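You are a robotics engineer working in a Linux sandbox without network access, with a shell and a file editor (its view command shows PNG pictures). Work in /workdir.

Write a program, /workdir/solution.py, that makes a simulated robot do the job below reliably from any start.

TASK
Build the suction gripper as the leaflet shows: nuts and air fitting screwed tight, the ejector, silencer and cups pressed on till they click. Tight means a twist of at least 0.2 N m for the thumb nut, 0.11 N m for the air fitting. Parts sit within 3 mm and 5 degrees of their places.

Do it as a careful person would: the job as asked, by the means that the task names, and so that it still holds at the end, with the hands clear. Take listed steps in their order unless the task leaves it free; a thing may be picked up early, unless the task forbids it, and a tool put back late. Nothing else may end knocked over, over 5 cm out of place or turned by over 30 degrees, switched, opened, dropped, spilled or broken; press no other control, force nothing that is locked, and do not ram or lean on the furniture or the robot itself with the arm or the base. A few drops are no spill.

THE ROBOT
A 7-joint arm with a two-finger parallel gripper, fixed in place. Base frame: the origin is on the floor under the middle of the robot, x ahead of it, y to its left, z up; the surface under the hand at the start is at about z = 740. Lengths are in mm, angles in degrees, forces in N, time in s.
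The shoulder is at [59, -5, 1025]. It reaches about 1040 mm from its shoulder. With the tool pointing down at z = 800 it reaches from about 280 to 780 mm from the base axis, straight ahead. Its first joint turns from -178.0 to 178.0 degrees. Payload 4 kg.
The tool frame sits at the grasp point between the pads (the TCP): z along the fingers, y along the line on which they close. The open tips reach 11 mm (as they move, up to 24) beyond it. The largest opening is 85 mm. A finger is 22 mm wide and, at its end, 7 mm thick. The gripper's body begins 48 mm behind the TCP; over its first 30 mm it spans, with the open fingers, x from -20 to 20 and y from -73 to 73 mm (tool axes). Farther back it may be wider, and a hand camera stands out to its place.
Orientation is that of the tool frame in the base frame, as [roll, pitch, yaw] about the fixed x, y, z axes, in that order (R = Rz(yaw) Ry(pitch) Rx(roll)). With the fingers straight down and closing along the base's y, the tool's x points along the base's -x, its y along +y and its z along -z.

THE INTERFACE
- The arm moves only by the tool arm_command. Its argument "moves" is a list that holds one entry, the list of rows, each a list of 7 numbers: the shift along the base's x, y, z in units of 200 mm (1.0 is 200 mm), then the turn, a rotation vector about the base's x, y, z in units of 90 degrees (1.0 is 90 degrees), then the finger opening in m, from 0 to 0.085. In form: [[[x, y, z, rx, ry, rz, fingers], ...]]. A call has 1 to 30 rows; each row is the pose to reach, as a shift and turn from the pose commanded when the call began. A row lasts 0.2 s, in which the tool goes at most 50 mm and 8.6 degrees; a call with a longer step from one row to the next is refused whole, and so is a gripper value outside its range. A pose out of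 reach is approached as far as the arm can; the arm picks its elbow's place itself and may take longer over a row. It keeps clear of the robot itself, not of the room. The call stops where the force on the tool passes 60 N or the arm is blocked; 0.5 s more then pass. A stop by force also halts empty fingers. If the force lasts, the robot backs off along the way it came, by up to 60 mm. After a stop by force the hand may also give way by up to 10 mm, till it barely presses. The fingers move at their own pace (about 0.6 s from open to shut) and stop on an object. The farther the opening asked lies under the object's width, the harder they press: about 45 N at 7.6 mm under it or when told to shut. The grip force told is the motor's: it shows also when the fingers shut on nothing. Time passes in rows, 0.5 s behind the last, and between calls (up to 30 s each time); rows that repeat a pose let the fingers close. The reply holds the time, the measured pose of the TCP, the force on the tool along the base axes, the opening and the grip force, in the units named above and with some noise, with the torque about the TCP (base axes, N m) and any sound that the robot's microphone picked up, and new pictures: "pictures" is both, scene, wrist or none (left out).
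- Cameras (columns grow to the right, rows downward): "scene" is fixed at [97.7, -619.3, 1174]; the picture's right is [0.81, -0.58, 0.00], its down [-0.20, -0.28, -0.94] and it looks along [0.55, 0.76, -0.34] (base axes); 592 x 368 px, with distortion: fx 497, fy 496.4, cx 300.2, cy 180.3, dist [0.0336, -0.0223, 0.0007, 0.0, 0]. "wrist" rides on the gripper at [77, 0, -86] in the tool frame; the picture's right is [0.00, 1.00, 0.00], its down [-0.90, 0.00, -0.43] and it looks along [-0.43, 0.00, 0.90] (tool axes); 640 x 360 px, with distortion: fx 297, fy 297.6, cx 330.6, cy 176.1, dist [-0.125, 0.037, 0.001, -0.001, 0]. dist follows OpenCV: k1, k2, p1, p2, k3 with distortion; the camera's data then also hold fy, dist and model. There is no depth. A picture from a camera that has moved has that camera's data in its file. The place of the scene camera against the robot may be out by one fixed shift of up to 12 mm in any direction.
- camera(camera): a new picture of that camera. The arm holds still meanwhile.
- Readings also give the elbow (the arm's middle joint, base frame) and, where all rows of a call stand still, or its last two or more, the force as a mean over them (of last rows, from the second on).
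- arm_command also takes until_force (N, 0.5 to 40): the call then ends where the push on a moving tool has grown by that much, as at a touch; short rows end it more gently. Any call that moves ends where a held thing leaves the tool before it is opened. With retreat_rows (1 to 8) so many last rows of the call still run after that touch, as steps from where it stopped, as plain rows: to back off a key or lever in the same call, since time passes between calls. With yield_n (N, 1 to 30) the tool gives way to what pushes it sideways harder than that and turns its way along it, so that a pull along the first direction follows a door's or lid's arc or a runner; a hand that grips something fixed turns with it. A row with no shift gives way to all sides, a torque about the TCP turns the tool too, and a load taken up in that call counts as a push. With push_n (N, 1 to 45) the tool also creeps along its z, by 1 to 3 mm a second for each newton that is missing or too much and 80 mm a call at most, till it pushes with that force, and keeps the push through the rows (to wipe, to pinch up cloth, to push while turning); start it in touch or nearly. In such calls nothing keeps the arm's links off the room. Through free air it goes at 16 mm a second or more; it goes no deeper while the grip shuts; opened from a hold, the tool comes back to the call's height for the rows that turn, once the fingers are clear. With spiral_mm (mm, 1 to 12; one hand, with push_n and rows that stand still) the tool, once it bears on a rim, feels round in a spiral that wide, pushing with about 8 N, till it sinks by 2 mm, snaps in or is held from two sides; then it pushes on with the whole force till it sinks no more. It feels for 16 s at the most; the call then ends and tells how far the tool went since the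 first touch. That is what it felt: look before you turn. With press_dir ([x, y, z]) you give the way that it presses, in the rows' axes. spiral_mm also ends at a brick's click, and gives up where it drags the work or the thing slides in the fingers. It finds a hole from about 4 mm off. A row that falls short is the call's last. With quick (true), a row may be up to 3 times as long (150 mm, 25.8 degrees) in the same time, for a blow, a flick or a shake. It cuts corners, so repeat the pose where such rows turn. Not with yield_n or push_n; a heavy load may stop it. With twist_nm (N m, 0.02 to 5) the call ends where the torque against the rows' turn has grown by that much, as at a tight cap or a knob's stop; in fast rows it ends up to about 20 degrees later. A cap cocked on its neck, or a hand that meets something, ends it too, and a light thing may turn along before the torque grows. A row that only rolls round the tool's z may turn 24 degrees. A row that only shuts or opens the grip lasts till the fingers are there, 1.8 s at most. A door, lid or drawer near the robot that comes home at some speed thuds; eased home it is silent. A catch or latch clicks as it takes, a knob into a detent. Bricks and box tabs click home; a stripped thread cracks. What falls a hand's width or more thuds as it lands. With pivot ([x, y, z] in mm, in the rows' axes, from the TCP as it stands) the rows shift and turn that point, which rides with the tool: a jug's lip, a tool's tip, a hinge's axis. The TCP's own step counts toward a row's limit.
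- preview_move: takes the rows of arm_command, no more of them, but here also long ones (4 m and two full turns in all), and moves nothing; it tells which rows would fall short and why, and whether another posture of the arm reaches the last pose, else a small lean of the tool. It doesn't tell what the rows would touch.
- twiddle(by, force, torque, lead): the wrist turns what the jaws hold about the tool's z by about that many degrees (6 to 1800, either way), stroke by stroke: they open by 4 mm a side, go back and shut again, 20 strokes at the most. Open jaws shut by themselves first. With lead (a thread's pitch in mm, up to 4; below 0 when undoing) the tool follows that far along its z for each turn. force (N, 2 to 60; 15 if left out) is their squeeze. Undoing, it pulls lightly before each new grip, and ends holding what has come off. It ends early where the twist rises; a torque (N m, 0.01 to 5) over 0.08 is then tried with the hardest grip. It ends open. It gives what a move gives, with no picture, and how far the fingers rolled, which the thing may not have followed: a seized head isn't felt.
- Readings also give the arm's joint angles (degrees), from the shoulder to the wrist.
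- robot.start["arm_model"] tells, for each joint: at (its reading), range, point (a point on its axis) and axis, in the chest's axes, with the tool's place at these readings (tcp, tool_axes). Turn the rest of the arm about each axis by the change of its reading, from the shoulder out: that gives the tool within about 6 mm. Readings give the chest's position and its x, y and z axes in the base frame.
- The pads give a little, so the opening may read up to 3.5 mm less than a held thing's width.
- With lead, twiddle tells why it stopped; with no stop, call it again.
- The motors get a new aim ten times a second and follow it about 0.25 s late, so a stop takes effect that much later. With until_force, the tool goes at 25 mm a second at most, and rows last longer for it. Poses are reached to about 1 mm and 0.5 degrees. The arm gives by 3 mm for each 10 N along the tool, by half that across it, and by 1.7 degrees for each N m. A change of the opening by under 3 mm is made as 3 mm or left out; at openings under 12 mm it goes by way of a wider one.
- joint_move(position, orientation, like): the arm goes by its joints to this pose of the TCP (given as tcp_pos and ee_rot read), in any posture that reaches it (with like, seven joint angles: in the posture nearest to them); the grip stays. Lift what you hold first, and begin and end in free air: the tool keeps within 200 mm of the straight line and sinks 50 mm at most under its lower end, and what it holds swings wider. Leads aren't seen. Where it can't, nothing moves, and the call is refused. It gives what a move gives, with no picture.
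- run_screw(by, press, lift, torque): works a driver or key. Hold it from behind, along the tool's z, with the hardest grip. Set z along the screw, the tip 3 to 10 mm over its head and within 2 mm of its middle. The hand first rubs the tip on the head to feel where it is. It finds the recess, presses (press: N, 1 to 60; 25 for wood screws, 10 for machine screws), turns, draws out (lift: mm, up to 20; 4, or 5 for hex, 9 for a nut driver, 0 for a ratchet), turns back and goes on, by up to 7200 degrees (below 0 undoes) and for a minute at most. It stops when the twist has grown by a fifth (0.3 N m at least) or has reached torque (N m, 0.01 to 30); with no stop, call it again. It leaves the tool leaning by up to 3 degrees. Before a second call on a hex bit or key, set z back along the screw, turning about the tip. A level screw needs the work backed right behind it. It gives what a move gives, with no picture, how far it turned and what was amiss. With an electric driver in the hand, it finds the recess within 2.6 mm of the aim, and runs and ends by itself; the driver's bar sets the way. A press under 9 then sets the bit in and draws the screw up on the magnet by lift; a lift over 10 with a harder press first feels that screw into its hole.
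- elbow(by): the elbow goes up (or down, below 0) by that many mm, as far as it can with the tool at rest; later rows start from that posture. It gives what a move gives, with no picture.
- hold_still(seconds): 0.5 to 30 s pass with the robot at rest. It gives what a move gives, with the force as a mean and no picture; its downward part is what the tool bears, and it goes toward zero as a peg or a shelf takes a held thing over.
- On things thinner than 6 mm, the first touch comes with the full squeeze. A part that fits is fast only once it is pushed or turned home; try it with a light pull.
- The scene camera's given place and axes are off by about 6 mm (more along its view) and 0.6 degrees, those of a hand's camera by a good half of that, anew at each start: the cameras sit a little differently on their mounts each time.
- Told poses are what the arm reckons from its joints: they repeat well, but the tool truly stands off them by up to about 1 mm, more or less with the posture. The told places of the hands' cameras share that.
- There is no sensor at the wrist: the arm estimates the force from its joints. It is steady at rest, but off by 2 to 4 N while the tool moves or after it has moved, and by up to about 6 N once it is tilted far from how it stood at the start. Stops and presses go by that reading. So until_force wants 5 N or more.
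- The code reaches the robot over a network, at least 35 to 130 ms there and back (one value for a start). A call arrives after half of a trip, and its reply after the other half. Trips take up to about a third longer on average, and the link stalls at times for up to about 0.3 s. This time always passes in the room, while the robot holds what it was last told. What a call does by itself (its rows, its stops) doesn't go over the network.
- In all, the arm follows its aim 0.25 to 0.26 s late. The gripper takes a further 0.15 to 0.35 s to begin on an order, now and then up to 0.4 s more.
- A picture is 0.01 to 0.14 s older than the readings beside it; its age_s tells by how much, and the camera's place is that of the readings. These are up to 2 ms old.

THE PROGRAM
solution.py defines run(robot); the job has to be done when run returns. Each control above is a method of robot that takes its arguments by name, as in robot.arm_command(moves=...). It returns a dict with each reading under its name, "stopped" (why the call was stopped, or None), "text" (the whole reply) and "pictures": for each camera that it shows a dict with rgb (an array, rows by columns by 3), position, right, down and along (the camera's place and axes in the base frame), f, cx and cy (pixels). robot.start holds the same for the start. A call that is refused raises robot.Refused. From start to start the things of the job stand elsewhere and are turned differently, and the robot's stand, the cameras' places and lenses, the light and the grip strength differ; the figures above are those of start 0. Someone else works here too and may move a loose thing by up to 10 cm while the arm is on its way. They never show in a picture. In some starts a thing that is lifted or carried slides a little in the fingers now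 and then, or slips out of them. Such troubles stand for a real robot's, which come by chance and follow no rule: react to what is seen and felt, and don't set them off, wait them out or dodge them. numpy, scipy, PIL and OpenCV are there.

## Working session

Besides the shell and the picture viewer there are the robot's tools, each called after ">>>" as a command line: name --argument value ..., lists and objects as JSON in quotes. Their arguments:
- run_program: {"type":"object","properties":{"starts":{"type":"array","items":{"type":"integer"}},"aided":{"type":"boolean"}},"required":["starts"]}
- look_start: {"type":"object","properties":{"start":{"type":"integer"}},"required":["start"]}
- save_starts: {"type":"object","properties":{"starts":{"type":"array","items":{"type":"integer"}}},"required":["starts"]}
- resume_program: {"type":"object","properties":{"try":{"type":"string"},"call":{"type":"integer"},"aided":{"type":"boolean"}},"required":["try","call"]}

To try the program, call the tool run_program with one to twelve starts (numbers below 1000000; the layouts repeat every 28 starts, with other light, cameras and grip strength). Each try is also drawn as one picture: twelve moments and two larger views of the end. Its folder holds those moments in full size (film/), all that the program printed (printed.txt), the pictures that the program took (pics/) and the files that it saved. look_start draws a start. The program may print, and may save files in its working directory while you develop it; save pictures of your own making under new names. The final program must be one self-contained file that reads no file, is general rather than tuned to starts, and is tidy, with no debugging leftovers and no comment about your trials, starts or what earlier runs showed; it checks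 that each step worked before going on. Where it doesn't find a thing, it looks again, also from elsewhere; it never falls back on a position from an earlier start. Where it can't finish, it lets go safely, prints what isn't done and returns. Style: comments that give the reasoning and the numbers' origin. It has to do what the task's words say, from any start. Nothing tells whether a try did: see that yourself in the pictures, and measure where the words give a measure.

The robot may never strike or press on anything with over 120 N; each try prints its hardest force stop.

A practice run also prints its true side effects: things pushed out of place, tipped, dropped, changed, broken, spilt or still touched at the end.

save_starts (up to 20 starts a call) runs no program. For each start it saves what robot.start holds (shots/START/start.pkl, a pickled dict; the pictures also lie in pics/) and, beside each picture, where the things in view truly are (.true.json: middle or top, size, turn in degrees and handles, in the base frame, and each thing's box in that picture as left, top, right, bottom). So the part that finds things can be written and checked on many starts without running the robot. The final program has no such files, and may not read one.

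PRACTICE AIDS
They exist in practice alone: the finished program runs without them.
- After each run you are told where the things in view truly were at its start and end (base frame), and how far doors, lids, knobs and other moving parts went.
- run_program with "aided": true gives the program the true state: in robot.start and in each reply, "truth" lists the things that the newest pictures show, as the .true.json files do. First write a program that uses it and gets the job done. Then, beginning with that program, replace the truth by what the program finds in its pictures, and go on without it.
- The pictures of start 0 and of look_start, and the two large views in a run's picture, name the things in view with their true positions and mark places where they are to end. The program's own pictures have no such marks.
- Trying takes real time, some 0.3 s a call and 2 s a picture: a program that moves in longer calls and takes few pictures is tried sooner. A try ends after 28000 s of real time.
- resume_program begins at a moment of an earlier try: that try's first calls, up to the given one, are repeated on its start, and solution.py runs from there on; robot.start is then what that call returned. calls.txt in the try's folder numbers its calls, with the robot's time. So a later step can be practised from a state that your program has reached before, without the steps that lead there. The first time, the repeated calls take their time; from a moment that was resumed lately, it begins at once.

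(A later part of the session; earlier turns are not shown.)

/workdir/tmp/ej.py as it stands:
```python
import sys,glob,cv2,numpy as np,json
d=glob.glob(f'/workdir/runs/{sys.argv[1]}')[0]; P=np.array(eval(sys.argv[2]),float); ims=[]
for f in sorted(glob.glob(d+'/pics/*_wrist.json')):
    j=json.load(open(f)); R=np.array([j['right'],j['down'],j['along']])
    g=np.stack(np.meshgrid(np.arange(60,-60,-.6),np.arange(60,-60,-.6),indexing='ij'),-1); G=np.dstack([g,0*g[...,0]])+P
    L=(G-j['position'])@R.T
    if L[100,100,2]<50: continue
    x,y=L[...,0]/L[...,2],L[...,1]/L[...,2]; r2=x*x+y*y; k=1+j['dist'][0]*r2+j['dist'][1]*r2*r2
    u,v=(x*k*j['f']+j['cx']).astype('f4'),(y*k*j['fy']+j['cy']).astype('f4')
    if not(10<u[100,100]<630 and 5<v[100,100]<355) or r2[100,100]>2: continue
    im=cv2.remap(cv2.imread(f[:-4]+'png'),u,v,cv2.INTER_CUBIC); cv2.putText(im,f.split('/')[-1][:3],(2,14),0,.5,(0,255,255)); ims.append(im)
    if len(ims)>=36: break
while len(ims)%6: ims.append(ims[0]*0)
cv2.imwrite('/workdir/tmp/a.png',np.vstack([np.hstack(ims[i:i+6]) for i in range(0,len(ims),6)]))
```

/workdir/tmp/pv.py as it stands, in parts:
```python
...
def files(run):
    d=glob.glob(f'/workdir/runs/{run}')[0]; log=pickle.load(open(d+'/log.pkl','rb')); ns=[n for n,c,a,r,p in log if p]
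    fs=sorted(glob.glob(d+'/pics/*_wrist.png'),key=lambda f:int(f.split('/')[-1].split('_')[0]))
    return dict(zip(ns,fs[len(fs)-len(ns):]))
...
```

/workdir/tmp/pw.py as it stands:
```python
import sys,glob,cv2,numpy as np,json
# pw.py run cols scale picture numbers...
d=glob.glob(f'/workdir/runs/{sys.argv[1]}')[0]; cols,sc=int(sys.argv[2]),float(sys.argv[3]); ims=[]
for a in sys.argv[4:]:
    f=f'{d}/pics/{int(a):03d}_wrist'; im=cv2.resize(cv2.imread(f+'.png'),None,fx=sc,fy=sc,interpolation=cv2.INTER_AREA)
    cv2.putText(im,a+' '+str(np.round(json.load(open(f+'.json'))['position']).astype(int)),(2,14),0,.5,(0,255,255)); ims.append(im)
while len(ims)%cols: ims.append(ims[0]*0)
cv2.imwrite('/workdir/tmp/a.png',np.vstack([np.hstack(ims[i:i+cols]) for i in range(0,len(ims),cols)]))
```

>>> run_program --starts '[280,281,282,285,288,289,290,291,292,295,323,351]' --aided false

```text
start 280: the program ran to its end; ended at 1873 s after 495 calls; force stops 0; side effects: none; picture: runs/028_start280/film.png
truly, at the start (base frame, mm): gripper manifold middle [654.0, 30.0, 778.0], turned -90.0 degrees; bronze filter middle [431.0, 300.0, 747.0], turned 100.0 degrees; cup stem middle [651.0, -94.0, 779.0], turned 66.0 degrees; bronze filter middle [693.0, 228.0, 757.0], turned 151.0 degrees; cup stem middle [531.0, -93.0, 779.0], turned -131.0 degrees; bronze filter middle [431.0, 108.0, 747.0], turned -111.0 degrees; cup stem middle [455.0, 255.0, 779.0], turned 21.0 degrees; bronze filter middle [432.0, 149.0, 747.0], turned 57.0 degrees; cup stem middle [577.0, 354.0, 769.0], turned 102.0 degrees; clamp plate middle [493.0, 30.0, 770.0], turned -90.0 degrees; thumb nut middle [705.0, 350.0, 749.0], turned -33.0 degrees; thumb nut middle [477.0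, 329.0, 757.0], turned -59.0 degrees; air fitting middle [766.0, -36.0, 761.0], turned -131.0 degrees; ejector cartridge middle [595.0, -126.0, 761.0], turned 65.0 degrees; silencer middle [558.0, -180.0, 765.0], turned -90.0 degrees; suction cup middle [460.0, -181.0, 765.0], turned 164.0 degrees
truly, at the end (base frame, mm): gripper manifold middle [654.0, 30.0, 778.0], turned -91.0 degrees; cup stem middle [608.0, 63.0, 807.0], turned 80.0 degrees; cup stem middle [607.0, -1.0, 807.0], turned -117.0 degrees; cup stem middle [660.0, 62.0, 807.0], turned 23.0 degrees; cup stem middle [659.0, -2.0, 807.0], turned 101.0 degrees; clamp plate middle [634.0, 31.0, 804.0], turned 90.0 degrees; thumb nut middle [633.0, -48.0, 805.0], turned -29.0 degrees; thumb nut middle [634.0, 108.0, 805.0], turned -83.0 degrees; air fitting middle [696.0, -10.0, 796.0], turned 164.0 degrees; ejector cartridge middle [697.0, 70.0, 793.0], turned 171.0 degrees; silencer middle [697.0, 70.0, 827.0], turned 15.0 degrees; suction cup middle [660.0, 62.0, 842.0], turned -61.0 degrees; suction cup middle [607.0, -1.0, 842.0], turned 176.0 degrees; suction cup middle [659.0, -2.0, 842.0], turned 127.0 degrees; suction cup middle [608.0, 63.0, 842.0], turned -6.0 degrees; suction gripper kit board middle [608.0, 30.0, 749.0], turned -90.0 degrees
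Mishap: stopped in row 11: the held thing left the tool; the commanded pose is now the measured one
The suction gripper is built.

start 281: the program ran to its end; ended at 1663 s after 452 calls; force stops 0; side effects: none; picture: runs/028_start281/film.png
truly, at the start (base frame, mm): gripper manifold middle [654.0, 30.0, 778.0], turned -90.0 degrees; bronze filter middle [573.0, 379.0, 747.0], turned -84.0 degrees; cup stem middle [764.0, 308.0, 779.0], turned -50.0 degrees; bronze filter middle [509.0, 207.0, 757.0], turned 92.0 degrees; cup stem middle [530.0, 257.0, 779.0], turned -42.0 degrees; bronze filter middle [701.0, 328.0, 757.0], turned -19.0 degrees; cup stem middle [620.0, 303.0, 779.0], turned 72.0 degrees; bronze filter middle [757.0, 237.0, 757.0], turned 76.0 degrees; cup stem middle [480.0, 338.0, 779.0], turned 147.0 degrees; clamp plate middle [525.0, -1.0, 770.0], turned 89.0 degrees; thumb nut middle [436.0, 183.0, 752.0], turned -125.0 degrees; thumb nut middle [444.0, 252.0, 757.0], turned -41.0 degrees; air fitting middle [575.0, -247.0, 761.0], turned 157.0 degrees; ejector cartridge middle [648.0, -101.0, 761.0], turned -8.0 degrees; silencer middle [515.0, -221.0, 761.0], turned 166.0 degrees; suction cup middle [752.0, 170.0, 765.0], turned -128.0 degrees
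truly, at the end (base frame, mm): gripper manifold middle [655.0, 31.0, 778.0], turned -91.0 degrees; cup stem middle [607.0, -1.0, 807.0], turned -51.0 degrees; cup stem middle [660.0, 63.0, 807.0], turned -42.0 degrees; cup stem middle [608.0, 63.0, 807.0], turned 71.0 degrees; cup stem middle [659.0, -1.0, 807.0], turned 147.0 degrees; clamp plate middle [633.0, 31.0, 804.0], turned -91.0 degrees; thumb nut middle [632.0, -47.0, 805.0], turned 163.0 degrees; thumb nut middle [635.0, 109.0, 805.0], turned -66.0 degrees; air fitting middle [696.0, -10.0, 796.0], turned -38.0 degrees; ejector cartridge middle [697.0, 70.0, 793.0], turned 25.0 degrees; silencer middle [697.0, 70.0, 827.0], turned 49.0 degrees; suction cup middle [659.0, -1.0, 842.0], turned -129.0 degrees; suction cup middle [608.0, 63.0, 842.0], turned -119.0 degrees; suction cup middle [660.0, 63.0, 842.0], turned -130.0 degrees; suction cup middle [607.0, -1.0, 842.0], turned -68.0 degrees; suction gripper kit board middle [608.0, 30.0, 749.0], turned -90.0 degrees
Mishap: the plate or the manifold is not where it should be
Mishap: the plate or the manifold is not where it should be
Mishap: stopped in row 10: the held thing left the tool; the commanded pose is now the measured one
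The suction gripper is built.

start 282: the program ran to its end; ended at 1774 s after 532 calls; force stops 0; side effects: none; picture: runs/028_start282/film.png
truly, at the start (base frame, mm): gripper manifold middle [582.0, 1.0, 778.0], turned -99.0 degrees; bronze filter middle [727.0, 163.0, 750.0], turned 15.0 degrees; cup stem middle [423.0, 365.0, 749.0], turned 38.0 degrees; bronze filter middle [712.0, -34.0, 757.0], turned -149.0 degrees; cup stem middle [478.0, 173.0, 779.0], turned 1.0 degrees; bronze filter middle [704.0, 258.0, 757.0], turned -169.0 degrees; cup stem middle [390.0, 238.0, 779.0], turned 174.0 degrees; bronze filter middle [566.0, 158.0, 757.0], turned 109.0 degrees; cup stem middle [597.0, 271.0, 779.0], turned 99.0 degrees; clamp plate middle [438.0, -17.0, 770.0], turned -89.0 degrees; thumb nut middle [628.0, 190.0, 757.0], turned -160.0 degrees; thumb nut middle [486.0, 313.0, 747.0], turned -44.0 degrees; air fitting middle [564.0, -148.0, 761.0], turned 47.0 degrees; ejector cartridge middle [770.0, -305.0, 751.0], turned 179.0 degrees; silencer middle [465.0, -142.0, 761.0], turned -72.0 degrees; suction cup middle [711.0, -84.0, 765.0], turned 61.0 degrees
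truly, at the end (base frame, mm): gripper manifold middle [583.0, 1.0, 778.0], turned -100.0 degrees; cup stem middle [531.0, -22.0, 807.0], turned -20.0 degrees; cup stem middle [542.0, 41.0, 807.0], turned 17.0 degrees; cup stem middle [582.0, -31.0, 807.0], turned 173.0 degrees; cup stem middle [593.0, 32.0, 807.0], turned 98.0 degrees; clamp plate middle [562.0, 5.0, 804.0], turned 80.0 degrees; thumb nut middle [576.0, 82.0, 805.0], turned 176.0 degrees; thumb nut middle [549.0, -72.0, 805.0], turned -66.0 degrees; air fitting middle [617.0, -46.0, 796.0], turned -158.0 degrees; ejector cartridge middle [631.0, 33.0, 794.0], turned -149.0 degrees; silencer middle [631.0, 33.0, 827.0], turned 5.0 degrees; suction cup middle [593.0, 32.0, 842.0], turned 91.0 degrees; suction cup middle [531.0, -22.0, 842.0], turned -138.0 degrees; suction cup middle [542.0, 41.0, 842.0], turned -13.0 degrees; suction cup middle [582.0, -31.0, 842.0], turned 89.0 degrees; suction gripper kit board middle [553.0, -15.0, 749.0], turned -89.0 degrees
Mishap: the part does not find its seat
Mishap: the part does not find its seat
The suction gripper is built.

start 285: the program ran to its end; ended at 1471 s after 376 calls; force stops 0; side effects: none; picture: runs/028_start285/film.png
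truly, at the start (base frame, mm): gripper manifold middle [654.0, 80.0, 778.0], turned -90.0 degrees; bronze filter middle [563.0, 130.0, 757.0], turned 40.0 degrees; cup stem middle [660.0, 358.0, 779.0], turned 69.0 degrees; bronze filter middle [559.0, 47.0, 757.0], turned -25.0 degrees; cup stem middle [473.0, 370.0, 779.0], turned -33.0 degrees; bronze filter middle [711.0, 299.0, 757.0], turned -80.0 degrees; cup stem middle [772.0, 113.0, 779.0], turned 151.0 degrees; bronze filter middle [591.0, 341.0, 757.0], turned -128.0 degrees; cup stem middle [425.0, 74.0, 769.0], turned -27.0 degrees; clamp plate middle [495.0, 217.0, 770.0], turned 90.0 degrees; thumb nut middle [523.0, 372.0, 757.0], turned 23.0 degrees; thumb nut middle [732.0, 350.0, 757.0], turned -20.0 degrees; air fitting middle [806.0, -165.0, 751.0], turned -41.0 degrees; ejector cartridge middle [583.0, -117.0, 761.0], turned 101.0 degrees; silencer middle [597.0, -73.0, 762.0], turned -46.0 degrees; suction cup middle [713.0, -89.0, 765.0], turned 178.0 degrees
truly, at the end (base frame, mm): gripper manifold middle [654.0, 80.0, 778.0], turned -91.0 degrees; cup stem middle [607.0, 48.0, 807.0], turned 68.0 degrees; cup stem middle [660.0, 112.0, 807.0], turned -34.0 degrees; cup stem middle [608.0, 112.0, 807.0], turned 150.0 degrees; cup stem middle [659.0, 47.0, 807.0], turned -28.0 degrees; clamp plate middle [633.0, 80.0, 804.0], turned 89.0 degrees; thumb nut middle [635.0, 158.0, 805.0], turned -1.0 degrees; thumb nut middle [632.0, 2.0, 805.0], turned -31.0 degrees; air fitting middle [696.0, 39.0, 796.0], turned 147.0 degrees; ejector cartridge middle [697.0, 119.0, 794.0], turned -166.0 degrees; silencer middle [697.0, 119.0, 827.0], turned -4.0 degrees; suction cup middle [608.0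, 112.0, 842.0], turned -107.0 degrees; suction cup middle [607.0, 48.0, 842.0], turned 165.0 degrees; suction cup middle [659.0, 47.0, 842.0], turned -39.0 degrees; suction cup middle [660.0, 112.0, 842.0], turned 176.0 degrees; suction gripper kit board middle [608.0, 80.0, 749.0], turned -90.0 degrees
The suction gripper is built.

start 288: the program ran to its end; ended at 1643 s after 425 calls; force stops 0; side effects: none; picture: runs/028_start288/film.png
truly, at the start (base frame, mm): gripper manifold middle [600.0, 153.0, 778.0], turned 1.0 degrees; bronze filter middle [481.0, 316.0, 757.0], turned 97.0 degrees; cup stem middle [385.0, 390.0, 769.0], turned -6.0 degrees; bronze filter middle [661.0, 294.0, 757.0], turned 54.0 degrees; cup stem middle [540.0, 416.0, 779.0], turned 91.0 degrees; bronze filter middle [441.0, 535.0, 747.0], turned -115.0 degrees; cup stem middle [712.0, 295.0, 779.0], turned -83.0 degrees; bronze filter middle [705.0, 394.0, 757.0], turned -36.0 degrees; cup stem middle [558.0, 465.0, 779.0], turned -72.0 degrees; clamp plate middle [444.0, 191.0, 770.0], turned -91.0 degrees; thumb nut middle [661.0, 490.0, 757.0], turned -43.0 degrees; thumb nut middle [593.0, 292.0, 757.0], turned -29.0 degrees; air fitting middle [609.0, 39.0, 761.0], turned 3.0 degrees; ejector cartridge middle [706.0, -16.0, 761.0], turned 73.0 degrees; silencer middle [545.0, 275.0, 761.0], turned 100.0 degrees; suction cup middle [613.0, -99.0, 765.0], turned -138.0 degrees
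truly, at the end (base frame, mm): gripper manifold middle [600.0, 153.0, 778.0], turned 1.0 degrees; cup stem middle [569.0, 158.0, 807.0], turned -7.0 degrees; cup stem middle [633.0, 158.0, 807.0], turned 91.0 degrees; cup stem middle [633.0, 106.0, 807.0], turned -70.0 degrees; cup stem middle [569.0, 106.0, 807.0], turned -56.0 degrees; clamp plate middle [601.0, 132.0, 804.0], turned -180.0 degrees; thumb nut middle [679.0, 133.0, 805.0], turned -50.0 degrees; thumb nut middle [523.0, 131.0, 805.0], turned -51.0 degrees; air fitting middle [640.0, 195.0, 796.0], turned 132.0 degrees; ejector cartridge middle [905.0, -32.0, 751.0], turned -173.0 degrees; silencer middle [543.0, 278.0, 762.0], turned -169.0 degrees; suction cup middle [613.0, -99.0, 765.0], turned -138.0 degrees; suction cup middle [697.0, 46.0, 765.0], turned 1.0 degrees; suction cup middle [523.0, -78.0, 765.0], turned 59.0 degrees; suction cup middle [418.0, -69.0, 765.0], turned -30.0 degrees; suction gripper kit board middle [559.0, 188.0, 749.0], turned -91.0 degrees
Mishap: stopped in row 5: the held thing left the tool; the commanded pose is now the measured one
Mishap: the part does not find its seat
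Not finished: no ejector was found. Not fitted: ejector, silencer, cup, cup, cup, cup.

start 289: the program ran to its end; ended at 1529 s after 408 calls; force stops 0; side effects: none; picture: runs/028_start289/film.png
truly, at the start (base frame, mm): gripper manifold middle [604.0, 130.0, 778.0], turned -90.0 degrees; bronze filter middle [652.0, 449.0, 747.0], turned -82.0 degrees; cup stem middle [716.0, 197.0, 779.0], turned -121.0 degrees; bronze filter middle [698.0, 426.0, 757.0], turned -21.0 degrees; cup stem middle [517.0, 494.0, 749.0], turned 36.0 degrees; bronze filter middle [645.0, 343.0, 757.0], turned 176.0 degrees; cup stem middle [600.0, 465.0, 766.0], turned 3.0 degrees; bronze filter middle [434.0, 392.0, 757.0], turned 72.0 degrees; cup stem middle [710.0, 299.0, 779.0], turned -66.0 degrees; clamp plate middle [399.0, 106.0, 767.0], turned -88.0 degrees; thumb nut middle [512.0, 122.0, 757.0], turned -75.0 degrees; thumb nut middle [516.0, 367.0, 757.0], turned -105.0 degrees; air fitting middle [413.0, -80.0, 761.0], turned -152.0 degrees; ejector cartridge middle [691.0, -144.0, 761.0], turned -34.0 degrees; silencer middle [470.0, -131.0, 762.0], turned -29.0 degrees; suction cup middle [641.0, -136.0, 765.0], turned 26.0 degrees
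truly, at the end (base frame, mm): gripper manifold middle [604.0, 130.0, 778.0], turned -91.0 degrees; cup stem middle [610.0, 162.0, 807.0], turned -122.0 degrees; cup stem middle [557.0, 99.0, 807.0], turned 16.0 degrees; cup stem middle [558.0, 163.0, 807.0], turned 48.0 degrees; cup stem middle [609.0, 98.0, 807.0], turned -67.0 degrees; clamp plate middle [583.0, 131.0, 804.0], turned 89.0 degrees; thumb nut middle [582.0, 52.0, 805.0], turned -95.0 degrees; thumb nut middle [584.0, 208.0, 805.0], turned -126.0 degrees; air fitting middle [646.0, 90.0, 796.0], turned 171.0 degrees; ejector cartridge middle [647.0, 170.0, 793.0], turned 154.0 degrees; silencer middle [647.0, 170.0, 827.0], turned -166.0 degrees; suction cup middle [558.0, 163.0, 842.0], turned 116.0 degrees; suction cup middle [557.0, 99.0, 842.0], turned -155.0 degrees; suction cup middle [609.0, 98.0, 842.0], turned -31.0 degrees; suction cup middle [610.0, 162.0, 842.0], turned -172.0 degrees; suction gripper kit board middle [558.0, 130.0, 749.0], turned -90.0 degrees
The suction gripper is built.

start 290: the program ran to its end; ended at 1375 s after 345 calls; force stops 0; side effects: none; picture: runs/028_start290/film.png
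truly, at the start (base frame, mm): gripper manifold middle [604.0, 80.0, 778.0], turned -90.0 degrees; bronze filter middle [409.0, 202.0, 757.0], turned 36.0 degrees; cup stem middle [454.0, 378.0, 779.0], turned 115.0 degrees; bronze filter middle [682.0, 327.0, 757.0], turned -30.0 degrees; cup stem middle [381.0, 325.0, 769.0], turned 85.0 degrees; bronze filter middle [594.0, 363.0, 757.0], turned 88.0 degrees; cup stem middle [668.0, 413.0, 768.0], turned 10.0 degrees; bronze filter middle [402.0, 362.0, 757.0], turned 167.0 degrees; cup stem middle [475.0, 303.0, 779.0], turned -149.0 degrees; clamp plate middle [443.0, 80.0, 770.0], turned -90.0 degrees; thumb nut middle [507.0, 362.0, 757.0], turned -123.0 degrees; thumb nut middle [711.0, 150.0, 757.0], turned -124.0 degrees; air fitting middle [682.0, -170.0, 761.0], turned 28.0 degrees; ejector cartridge middle [766.0, -74.0, 751.0], turned 177.0 degrees; silencer middle [714.0, -117.0, 761.0], turned 123.0 degrees; suction cup middle [478.0, -138.0, 765.0], turned 178.0 degrees
truly, at the end (base frame, mm): gripper manifold middle [605.0, 81.0, 778.0], turned -90.0 degrees; cup stem middle [557.0, 113.0, 807.0], turned 114.0 degrees; cup stem middle [610.0, 113.0, 807.0], turned 85.0 degrees; cup stem middle [557.0, 49.0, 807.0], turned -124.0 degrees; cup stem middle [610.0, 49.0, 807.0], turned -149.0 degrees; clamp plate middle [584.0, 82.0, 804.0], turned 90.0 degrees; thumb nut middle [584.0, 159.0, 805.0], turned -146.0 degrees; thumb nut middle [583.0, 3.0, 805.0], turned -147.0 degrees; air fitting middle [647.0, 41.0, 796.0], turned -14.0 degrees; ejector cartridge middle [647.0, 121.0, 794.0], turned 116.0 degrees; silencer middle [647.0, 121.0, 827.0], turned -163.0 degrees; suction cup middle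 [610.0, 113.0, 842.0], turned -62.0 degrees; suction cup middle [610.0, 49.0, 842.0], turned -23.0 degrees; suction cup middle [557.0, 49.0, 842.0], turned -31.0 degrees; suction cup middle [557.0, 113.0, 842.0], turned -58.0 degrees; suction gripper kit board middle [558.0, 80.0, 749.0], turned -90.0 degrees
The suction gripper is built.

start 291: the program ran to its end; ended at 1700 s after 488 calls; force stops 0; side effects: none; picture: runs/028_start291/film.png
truly, at the start (base frame, mm): gripper manifold middle [654.0, -20.0, 778.0], turned -90.0 degrees; bronze filter middle [701.0, 203.0, 757.0], turned 117.0 degrees; cup stem middle [529.0, 105.0, 779.0], turned -19.0 degrees; bronze filter middle [713.0, 299.0, 747.0], turned -18.0 degrees; cup stem middle [760.0, 253.0, 779.0], turned -77.0 degrees; bronze filter middle [607.0, 307.0, 747.0], turned -141.0 degrees; cup stem middle [452.0, 87.0, 779.0], turned 57.0 degrees; bronze filter middle [696.0, 256.0, 757.0], turned 165.0 degrees; cup stem middle [426.0, 165.0, 769.0], turned 110.0 degrees; clamp plate middle [465.0, -40.0, 770.0], turned 95.0 degrees; thumb nut middle [636.0, 223.0, 757.0], turned -2.0 degrees; thumb nut middle [503.0, 234.0, 757.0], turned 160.0 degrees; air fitting middle [660.0, -302.0, 761.0], turned 86.0 degrees; ejector cartridge middle [455.0, -273.0, 761.0], turned 133.0 degrees; silencer middle [586.0, -177.0, 761.0], turned -165.0 degrees; suction cup middle [485.0, -201.0, 765.0], turned -47.0 degrees
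truly, at the end (base frame, mm): gripper manifold middle [654.0, -20.0, 778.0], turned -91.0 degrees; cup stem middle [659.0, 12.0, 807.0], turned -20.0 degrees; cup stem middle [606.0, -51.0, 807.0], turned -72.0 degrees; cup stem middle [658.0, -52.0, 807.0], turned 56.0 degrees; cup stem middle [608.0, 13.0, 807.0], turned 110.0 degrees; clamp plate middle [633.0, -19.0, 804.0], turned 89.0 degrees; thumb nut middle [634.0, 59.0, 805.0], turned -24.0 degrees; thumb nut middle [632.0, -97.0, 805.0], turned 136.0 degrees; air fitting middle [695.0, -60.0, 796.0], turned -40.0 degrees; ejector cartridge middle [697.0, 20.0, 794.0], turned 169.0 degrees; silencer middle [697.0, 20.0, 827.0], turned -11.0 degrees; suction cup middle [659.0, 12.0, 842.0], turned 72.0 degrees; suction cup middle [658.0, -52.0, 842.0], turned 59.0 degrees; suction cup middle [608.0, 13.0, 842.0], turned 80.0 degrees; suction cup middle [606.0, -51.0, 842.0], turned -171.0 degrees; suction gripper kit board middle [608.0, -20.0, 749.0], turned -90.0 degrees
Mishap: stopped in row 5: the held thing left the tool; the commanded pose is now the measured one
Mishap: the part does not find its seat
The suction gripper is built.

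start 292: the program ran to its end; ended at 1576 s after 433 calls; force stops 0; side effects: none; picture: runs/028_start292/film.png
truly, at the start (base frame, mm): gripper manifold middle [554.0, 130.0, 778.0], turned -90.0 degrees; bronze filter middle [660.0, 388.0, 757.0], turned 175.0 degrees; cup stem middle [530.0, 4.0, 779.0], turned 148.0 degrees; bronze filter middle [563.0, 453.0, 748.0], turned -180.0 degrees; cup stem middle [346.0, 409.0, 779.0], turned -10.0 degrees; bronze filter middle [420.0, 452.0, 747.0], turned -48.0 degrees; cup stem middle [497.0, 494.0, 749.0], turned 22.0 degrees; bronze filter middle [328.0, 307.0, 748.0], turned -90.0 degrees; cup stem middle [472.0, 335.0, 779.0], turned -6.0 degrees; clamp plate middle [393.0, 130.0, 770.0], turned -90.0 degrees; thumb nut middle [569.0, 363.0, 757.0], turned 104.0 degrees; thumb nut middle [662.0, 307.0, 757.0], turned 159.0 degrees; air fitting middle [466.0, 125.0, 761.0], turned 51.0 degrees; ejector cartridge middle [663.0, 133.0, 761.0], turned 138.0 degrees; silencer middle [310.0, -9.0, 752.0], turned -150.0 degrees; suction cup middle [384.0, -62.0, 765.0], turned -52.0 degrees
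truly, at the end (base frame, mm): gripper manifold middle [554.0, 130.0, 778.0], turned -90.0 degrees; cup stem middle [559.0, 163.0, 807.0], turned -10.0 degrees; cup stem middle [507.0, 99.0, 807.0], turned 36.0 degrees; cup stem middle [507.0, 163.0, 807.0], turned -7.0 degrees; clamp plate middle [533.0, 131.0, 804.0], turned -91.0 degrees; thumb nut middle [534.0, 209.0, 805.0], turned 86.0 degrees; thumb nut middle [533.0, 53.0, 805.0], turned 136.0 degrees; air fitting middle [596.0, 90.0, 796.0], turned -41.0 degrees; ejector cartridge middle [596.0, 170.0, 794.0], turned 169.0 degrees; silencer middle [596.0, 170.0, 827.0], turned -89.0 degrees; suction cup middle [507.0, 163.0, 842.0], turned 38.0 degrees; suction cup middle [507.0, 99.0, 842.0], turned -175.0 degrees; suction cup middle [559.0, 98.0, 842.0], turned 127.0 degrees; suction cup middle [559.0, 163.0, 842.0], turned -176.0 degrees; suction gripper kit board middle [508.0, 130.0, 749.0], turned -90.0 degrees; suction gripper leaflet middle [837.0, 128.0, 873.0], turned -80.0 degrees
The suction gripper is built.

start 295: the program ran to its end; ended at 1720 s after 476 calls; force stops 0; side effects: none; picture: runs/028_start295/film.png
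truly, at the start (base frame, mm): gripper manifold middle [719.0, 99.0, 778.0], turned 171.0 degrees; bronze filter middle [727.0, 234.0, 757.0], turned 176.0 degrees; cup stem middle [498.0, 303.0, 779.0], turned 70.0 degrees; bronze filter middle [795.0, 209.0, 757.0], turned -54.0 degrees; cup stem middle [538.0, 252.0, 779.0], turned 52.0 degrees; bronze filter middle [689.0, 223.0, 757.0], turned 116.0 degrees; cup stem middle [795.0, 419.0, 779.0], turned 31.0 degrees; bronze filter middle [451.0, 365.0, 748.0], turned 63.0 degrees; cup stem middle [506.0, 434.0, 779.0], turned 152.0 degrees; clamp plate middle [543.0, 130.0, 770.0], turned -90.0 degrees; thumb nut middle [710.0, 392.0, 757.0], turned 38.0 degrees; thumb nut middle [569.0, 413.0, 757.0], turned -124.0 degrees; air fitting middle [611.0, -17.0, 761.0], turned -59.0 degrees; ejector cartridge middle [472.0, -11.0, 754.0], turned -138.0 degrees; silencer middle [637.0, -91.0, 762.0], turned 176.0 degrees; suction cup middle [879.0, -163.0, 755.0], turned -176.0 degrees
truly, at the end (base frame, mm): gripper manifold middle [676.0, 113.0, 778.0], turned 147.0 degrees; cup stem middle [647.0, 127.0, 807.0], turned 45.0 degrees; cup stem middle [675.0, 170.0, 807.0], turned -7.0 degrees; cup stem middle [729.0, 135.0, 807.0], turned 128.0 degrees; clamp plate middle [687.0, 131.0, 804.0], turned 147.0 degrees; thumb nut middle [623.0, 173.0, 805.0], turned 13.0 degrees; thumb nut middle [753.0, 88.0, 805.0], turned -146.0 degrees; air fitting middle [620.0, 100.0, 796.0], turned -160.0 degrees; ejector cartridge middle [687.0, 56.0, 794.0], turned -131.0 degrees; silencer middle [687.0, 56.0, 827.0], turned 111.0 degrees; suction cup middle [729.0, 135.0, 842.0], turned -169.0 degrees; suction cup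 middle [675.0, 170.0, 842.0], turned -108.0 degrees; suction cup middle [700.0, 92.0, 842.0], turned -73.0 degrees; suction cup middle [647.0, 127.0, 842.0], turned -14.0 degrees; suction gripper kit board middle [658.0, 130.0, 749.0], turned -90.0 degrees
Mishap: stopped in row 5: the held thing left the tool; the commanded pose is now the measured one
The suction gripper is built.

start 323: the program ran to its end; ended at 1649 s after 452 calls; force stops 0; side effects: none; picture: runs/028_start323/film.png
truly, at the start (base frame, mm): gripper manifold middle [719.0, 99.0, 778.0], turned 171.0 degrees; bronze filter middle [727.0, 234.0, 757.0], turned 176.0 degrees; cup stem middle [498.0, 303.0, 779.0], turned 70.0 degrees; bronze filter middle [795.0, 209.0, 757.0], turned -54.0 degrees; cup stem middle [538.0, 252.0, 779.0], turned 52.0 degrees; bronze filter middle [689.0, 223.0, 757.0], turned 116.0 degrees; cup stem middle [795.0, 419.0, 779.0], turned 31.0 degrees; bronze filter middle [451.0, 365.0, 748.0], turned 63.0 degrees; cup stem middle [506.0, 434.0, 779.0], turned 152.0 degrees; clamp plate middle [543.0, 130.0, 770.0], turned -90.0 degrees; thumb nut middle [710.0, 392.0, 757.0], turned 38.0 degrees; thumb nut middle [569.0, 413.0, 757.0], turned -124.0 degrees; air fitting middle [611.0, -17.0, 761.0], turned -59.0 degrees; ejector cartridge middle [472.0, -11.0, 754.0], turned -138.0 degrees; silencer middle [637.0, -91.0, 762.0], turned 176.0 degrees; suction cup middle [879.0, -163.0, 755.0], turned -176.0 degrees
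truly, at the end (base frame, mm): gripper manifold middle [676.0, 113.0, 778.0], turned 146.0 degrees; cup stem middle [647.0, 127.0, 807.0], turned 45.0 degrees; cup stem middle [700.0, 91.0, 807.0], turned 27.0 degrees; cup stem middle [675.0, 170.0, 807.0], turned -7.0 degrees; cup stem middle [729.0, 134.0, 807.0], turned 129.0 degrees; clamp plate middle [687.0, 131.0, 804.0], turned -34.0 degrees; thumb nut middle [623.0, 174.0, 805.0], turned 14.0 degrees; thumb nut middle [753.0, 87.0, 805.0], turned -148.0 degrees; air fitting middle [620.0, 100.0, 796.0], turned -160.0 degrees; ejector cartridge middle [687.0, 56.0, 794.0], turned -134.0 degrees; silencer middle [687.0, 56.0, 827.0], turned 101.0 degrees; suction cup middle [675.0, 170.0, 842.0], turned -154.0 degrees; suction cup middle [700.0, 91.0, 842.0], turned 13.0 degrees; suction cup middle [729.0, 134.0, 842.0], turned -72.0 degrees; suction cup middle [647.0, 127.0, 842.0], turned -15.0 degrees; suction gripper kit board middle [658.0, 130.0, 749.0], turned -90.0 degrees
The suction gripper is built.

start 351: the program ran to its end; ended at 1706 s after 460 calls; force stops 0; side effects: none; picture: runs/028_start351/film.png
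truly, at the start (base frame, mm): gripper manifold middle [719.0, 99.0, 778.0], turned 171.0 degrees; bronze filter middle [727.0, 234.0, 757.0], turned 176.0 degrees; cup stem middle [498.0, 303.0, 779.0], turned 70.0 degrees; bronze filter middle [795.0, 209.0, 757.0], turned -54.0 degrees; cup stem middle [538.0, 252.0, 779.0], turned 52.0 degrees; bronze filter middle [689.0, 223.0, 757.0], turned 116.0 degrees; cup stem middle [795.0, 419.0, 779.0], turned 31.0 degrees; bronze filter middle [451.0, 365.0, 748.0], turned 63.0 degrees; cup stem middle [506.0, 434.0, 779.0], turned 152.0 degrees; clamp plate middle [543.0, 130.0, 770.0], turned -90.0 degrees; thumb nut middle [710.0, 392.0, 757.0], turned 38.0 degrees; thumb nut middle [569.0, 413.0, 757.0], turned -124.0 degrees; air fitting middle [611.0, -17.0, 761.0], turned -59.0 degrees; ejector cartridge middle [472.0, -11.0, 754.0], turned -138.0 degrees; silencer middle [637.0, -91.0, 762.0], turned 176.0 degrees; suction cup middle [879.0, -163.0, 755.0], turned -176.0 degrees
truly, at the end (base frame, mm): gripper manifold middle [677.0, 113.0, 778.0], turned 147.0 degrees; cup stem middle [647.0, 126.0, 807.0], turned 46.0 degrees; cup stem middle [701.0, 92.0, 807.0], turned 27.0 degrees; cup stem middle [675.0, 170.0, 807.0], turned -6.0 degrees; cup stem middle [729.0, 135.0, 807.0], turned 128.0 degrees; clamp plate middle [688.0, 131.0, 804.0], turned 147.0 degrees; thumb nut middle [623.0, 173.0, 805.0], turned 14.0 degrees; thumb nut middle [754.0, 89.0, 805.0], turned -146.0 degrees; air fitting middle [621.0, 99.0, 796.0], turned -158.0 degrees; ejector cartridge middle [688.0, 56.0, 794.0], turned -132.0 degrees; silencer middle [688.0, 56.0, 827.0], turned 115.0 degrees; suction cup middle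 [675.0, 170.0, 842.0], turned -156.0 degrees; suction cup middle [729.0, 135.0, 842.0], turned 13.0 degrees; suction cup middle [701.0, 92.0, 842.0], turned -87.0 degrees; suction cup middle [647.0, 126.0, 842.0], turned -15.0 degrees; suction gripper kit board middle [658.0, 130.0, 749.0], turned -90.0 degrees
The suction gripper is built.
```

```bash
cd /workdir/runs; grep -h "PRINT Mishap" 02[0-6]_*/log.txt | sed 's/^ *//; s/row [0-9]*/row/' | cut -c1-80 | sort | uniq -c; ls 028_start288/pics | grep wrist.png | sed 's/_wrist.png//' | tr '\n' ' '
```

```text
     14 PRINT Mishap: stopped in row: the held thing left the tool; the commanded pose i
      1 PRINT Mishap: the fingers do not hold what they should
     40 PRINT Mishap: the part does not find its seat
      3 PRINT Mishap: the plate or the manifold is not where it should be
000 004 005 006 008 009 016 018 019 020 022 023 024 026 027 028 030 031 032 034 035 037 038 039 041 042 043 045 046 047 049 051 052 059 064 065 067 068 075 080 081 082 083 095 096 097 104 109 110 111 112 123 125 126 133 137 138 140 141 148 153 154 155 156 163 167 168 170 171 177 181 183 184 185 186 187 188 189 191 197 202 203 204 205 211 276 277 278 279 280 281 283 284 285 292 297 298 299 305 312 313 314 320 331 332 333 334 344 345 346 352 364 365 366 367 377 378 379 389 391 392 398 406 407 408 409 420 421 422 423 424 425 426 427 428 429 430 431 432 433 434 435 436 437 438 440 441 442 443 444 445 446 447 448 449 450 451 452 453 454 455 456 457 458 459 460 462 463 464 465 466 467 468 469 470 471 472 473 474 475 
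```

View /workdir/runs/028_start288/film.png

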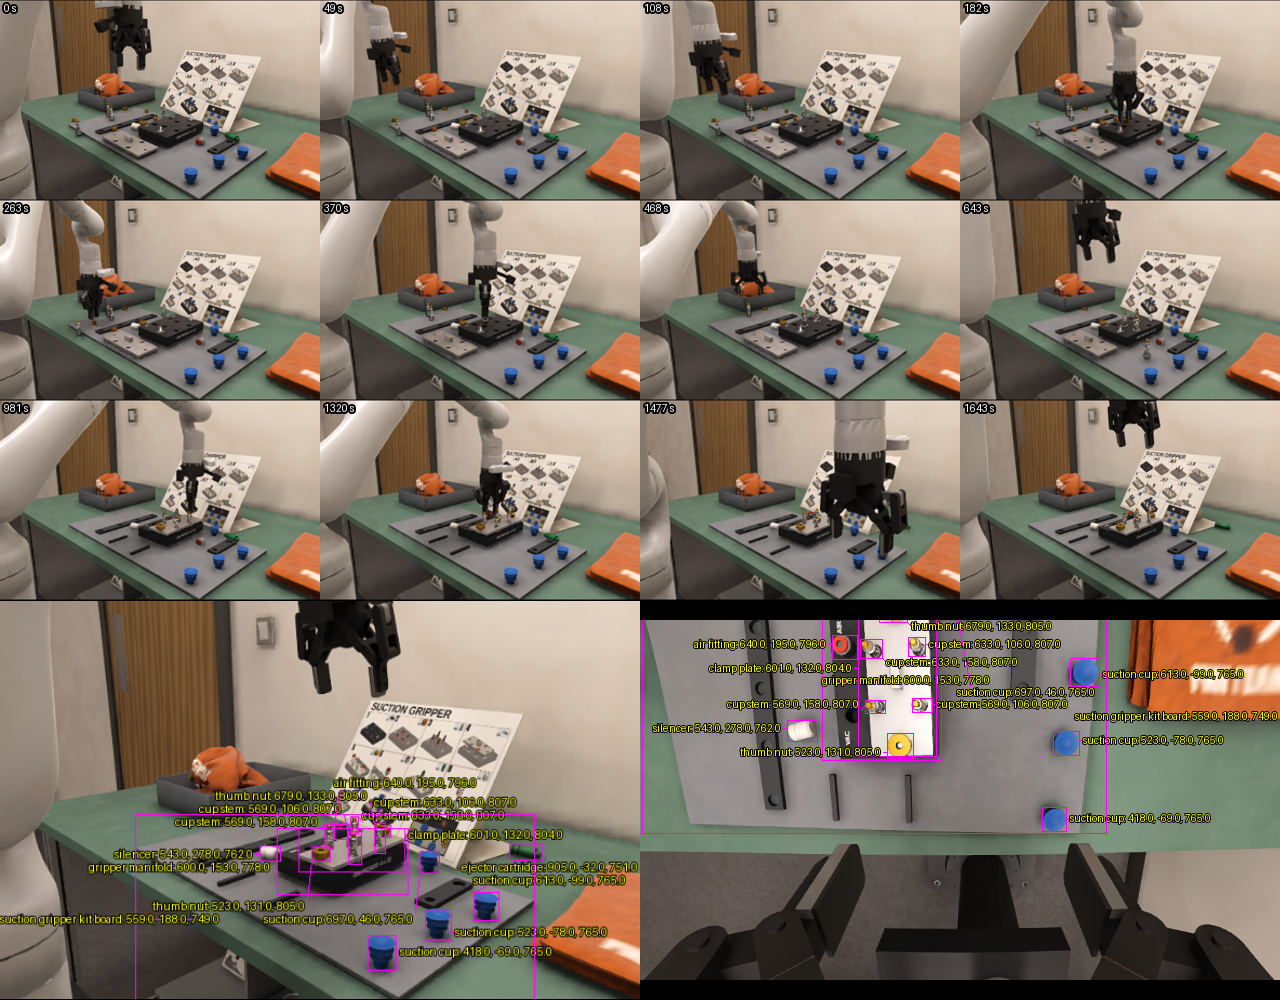

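```bash
cd /workdir/tmp && python3 pw.py 028_start288 3 0.7 407 408 409 420 421 422 423 424 425 434 435 436; cp a.png b.png; grep -n "" ../runs/028_start288/calls.txt | sed -n '356,376p' | cut -d: -f2 | tr '\n' ';'; python3 ej.py 028_start288 '(905,-32,751)'
```

```text
356 1360.3 s arm_command;357 1361.8 s arm_command;358 1366.4 s arm_command;359 1368.8 s arm_command;360 1371.1 s arm_command;361 1378.2 s arm_command;362 1379.8 s arm_command;363 1381.5 s arm_command;364 1382.7 s arm_command;365 1383.8 s arm_command;366 1385.6 s arm_command;367 1386.9 s arm_command;368 1388.5 s arm_command;369 1389.8 s arm_command;370 1393.1 s arm_command;371 1395.5 s arm_command;372 1397.9 s arm_command;373 1403.5 s arm_command;374 1406.2 s arm_command;375 1408.9 s arm_command;376 1416.6 s arm_command;
```

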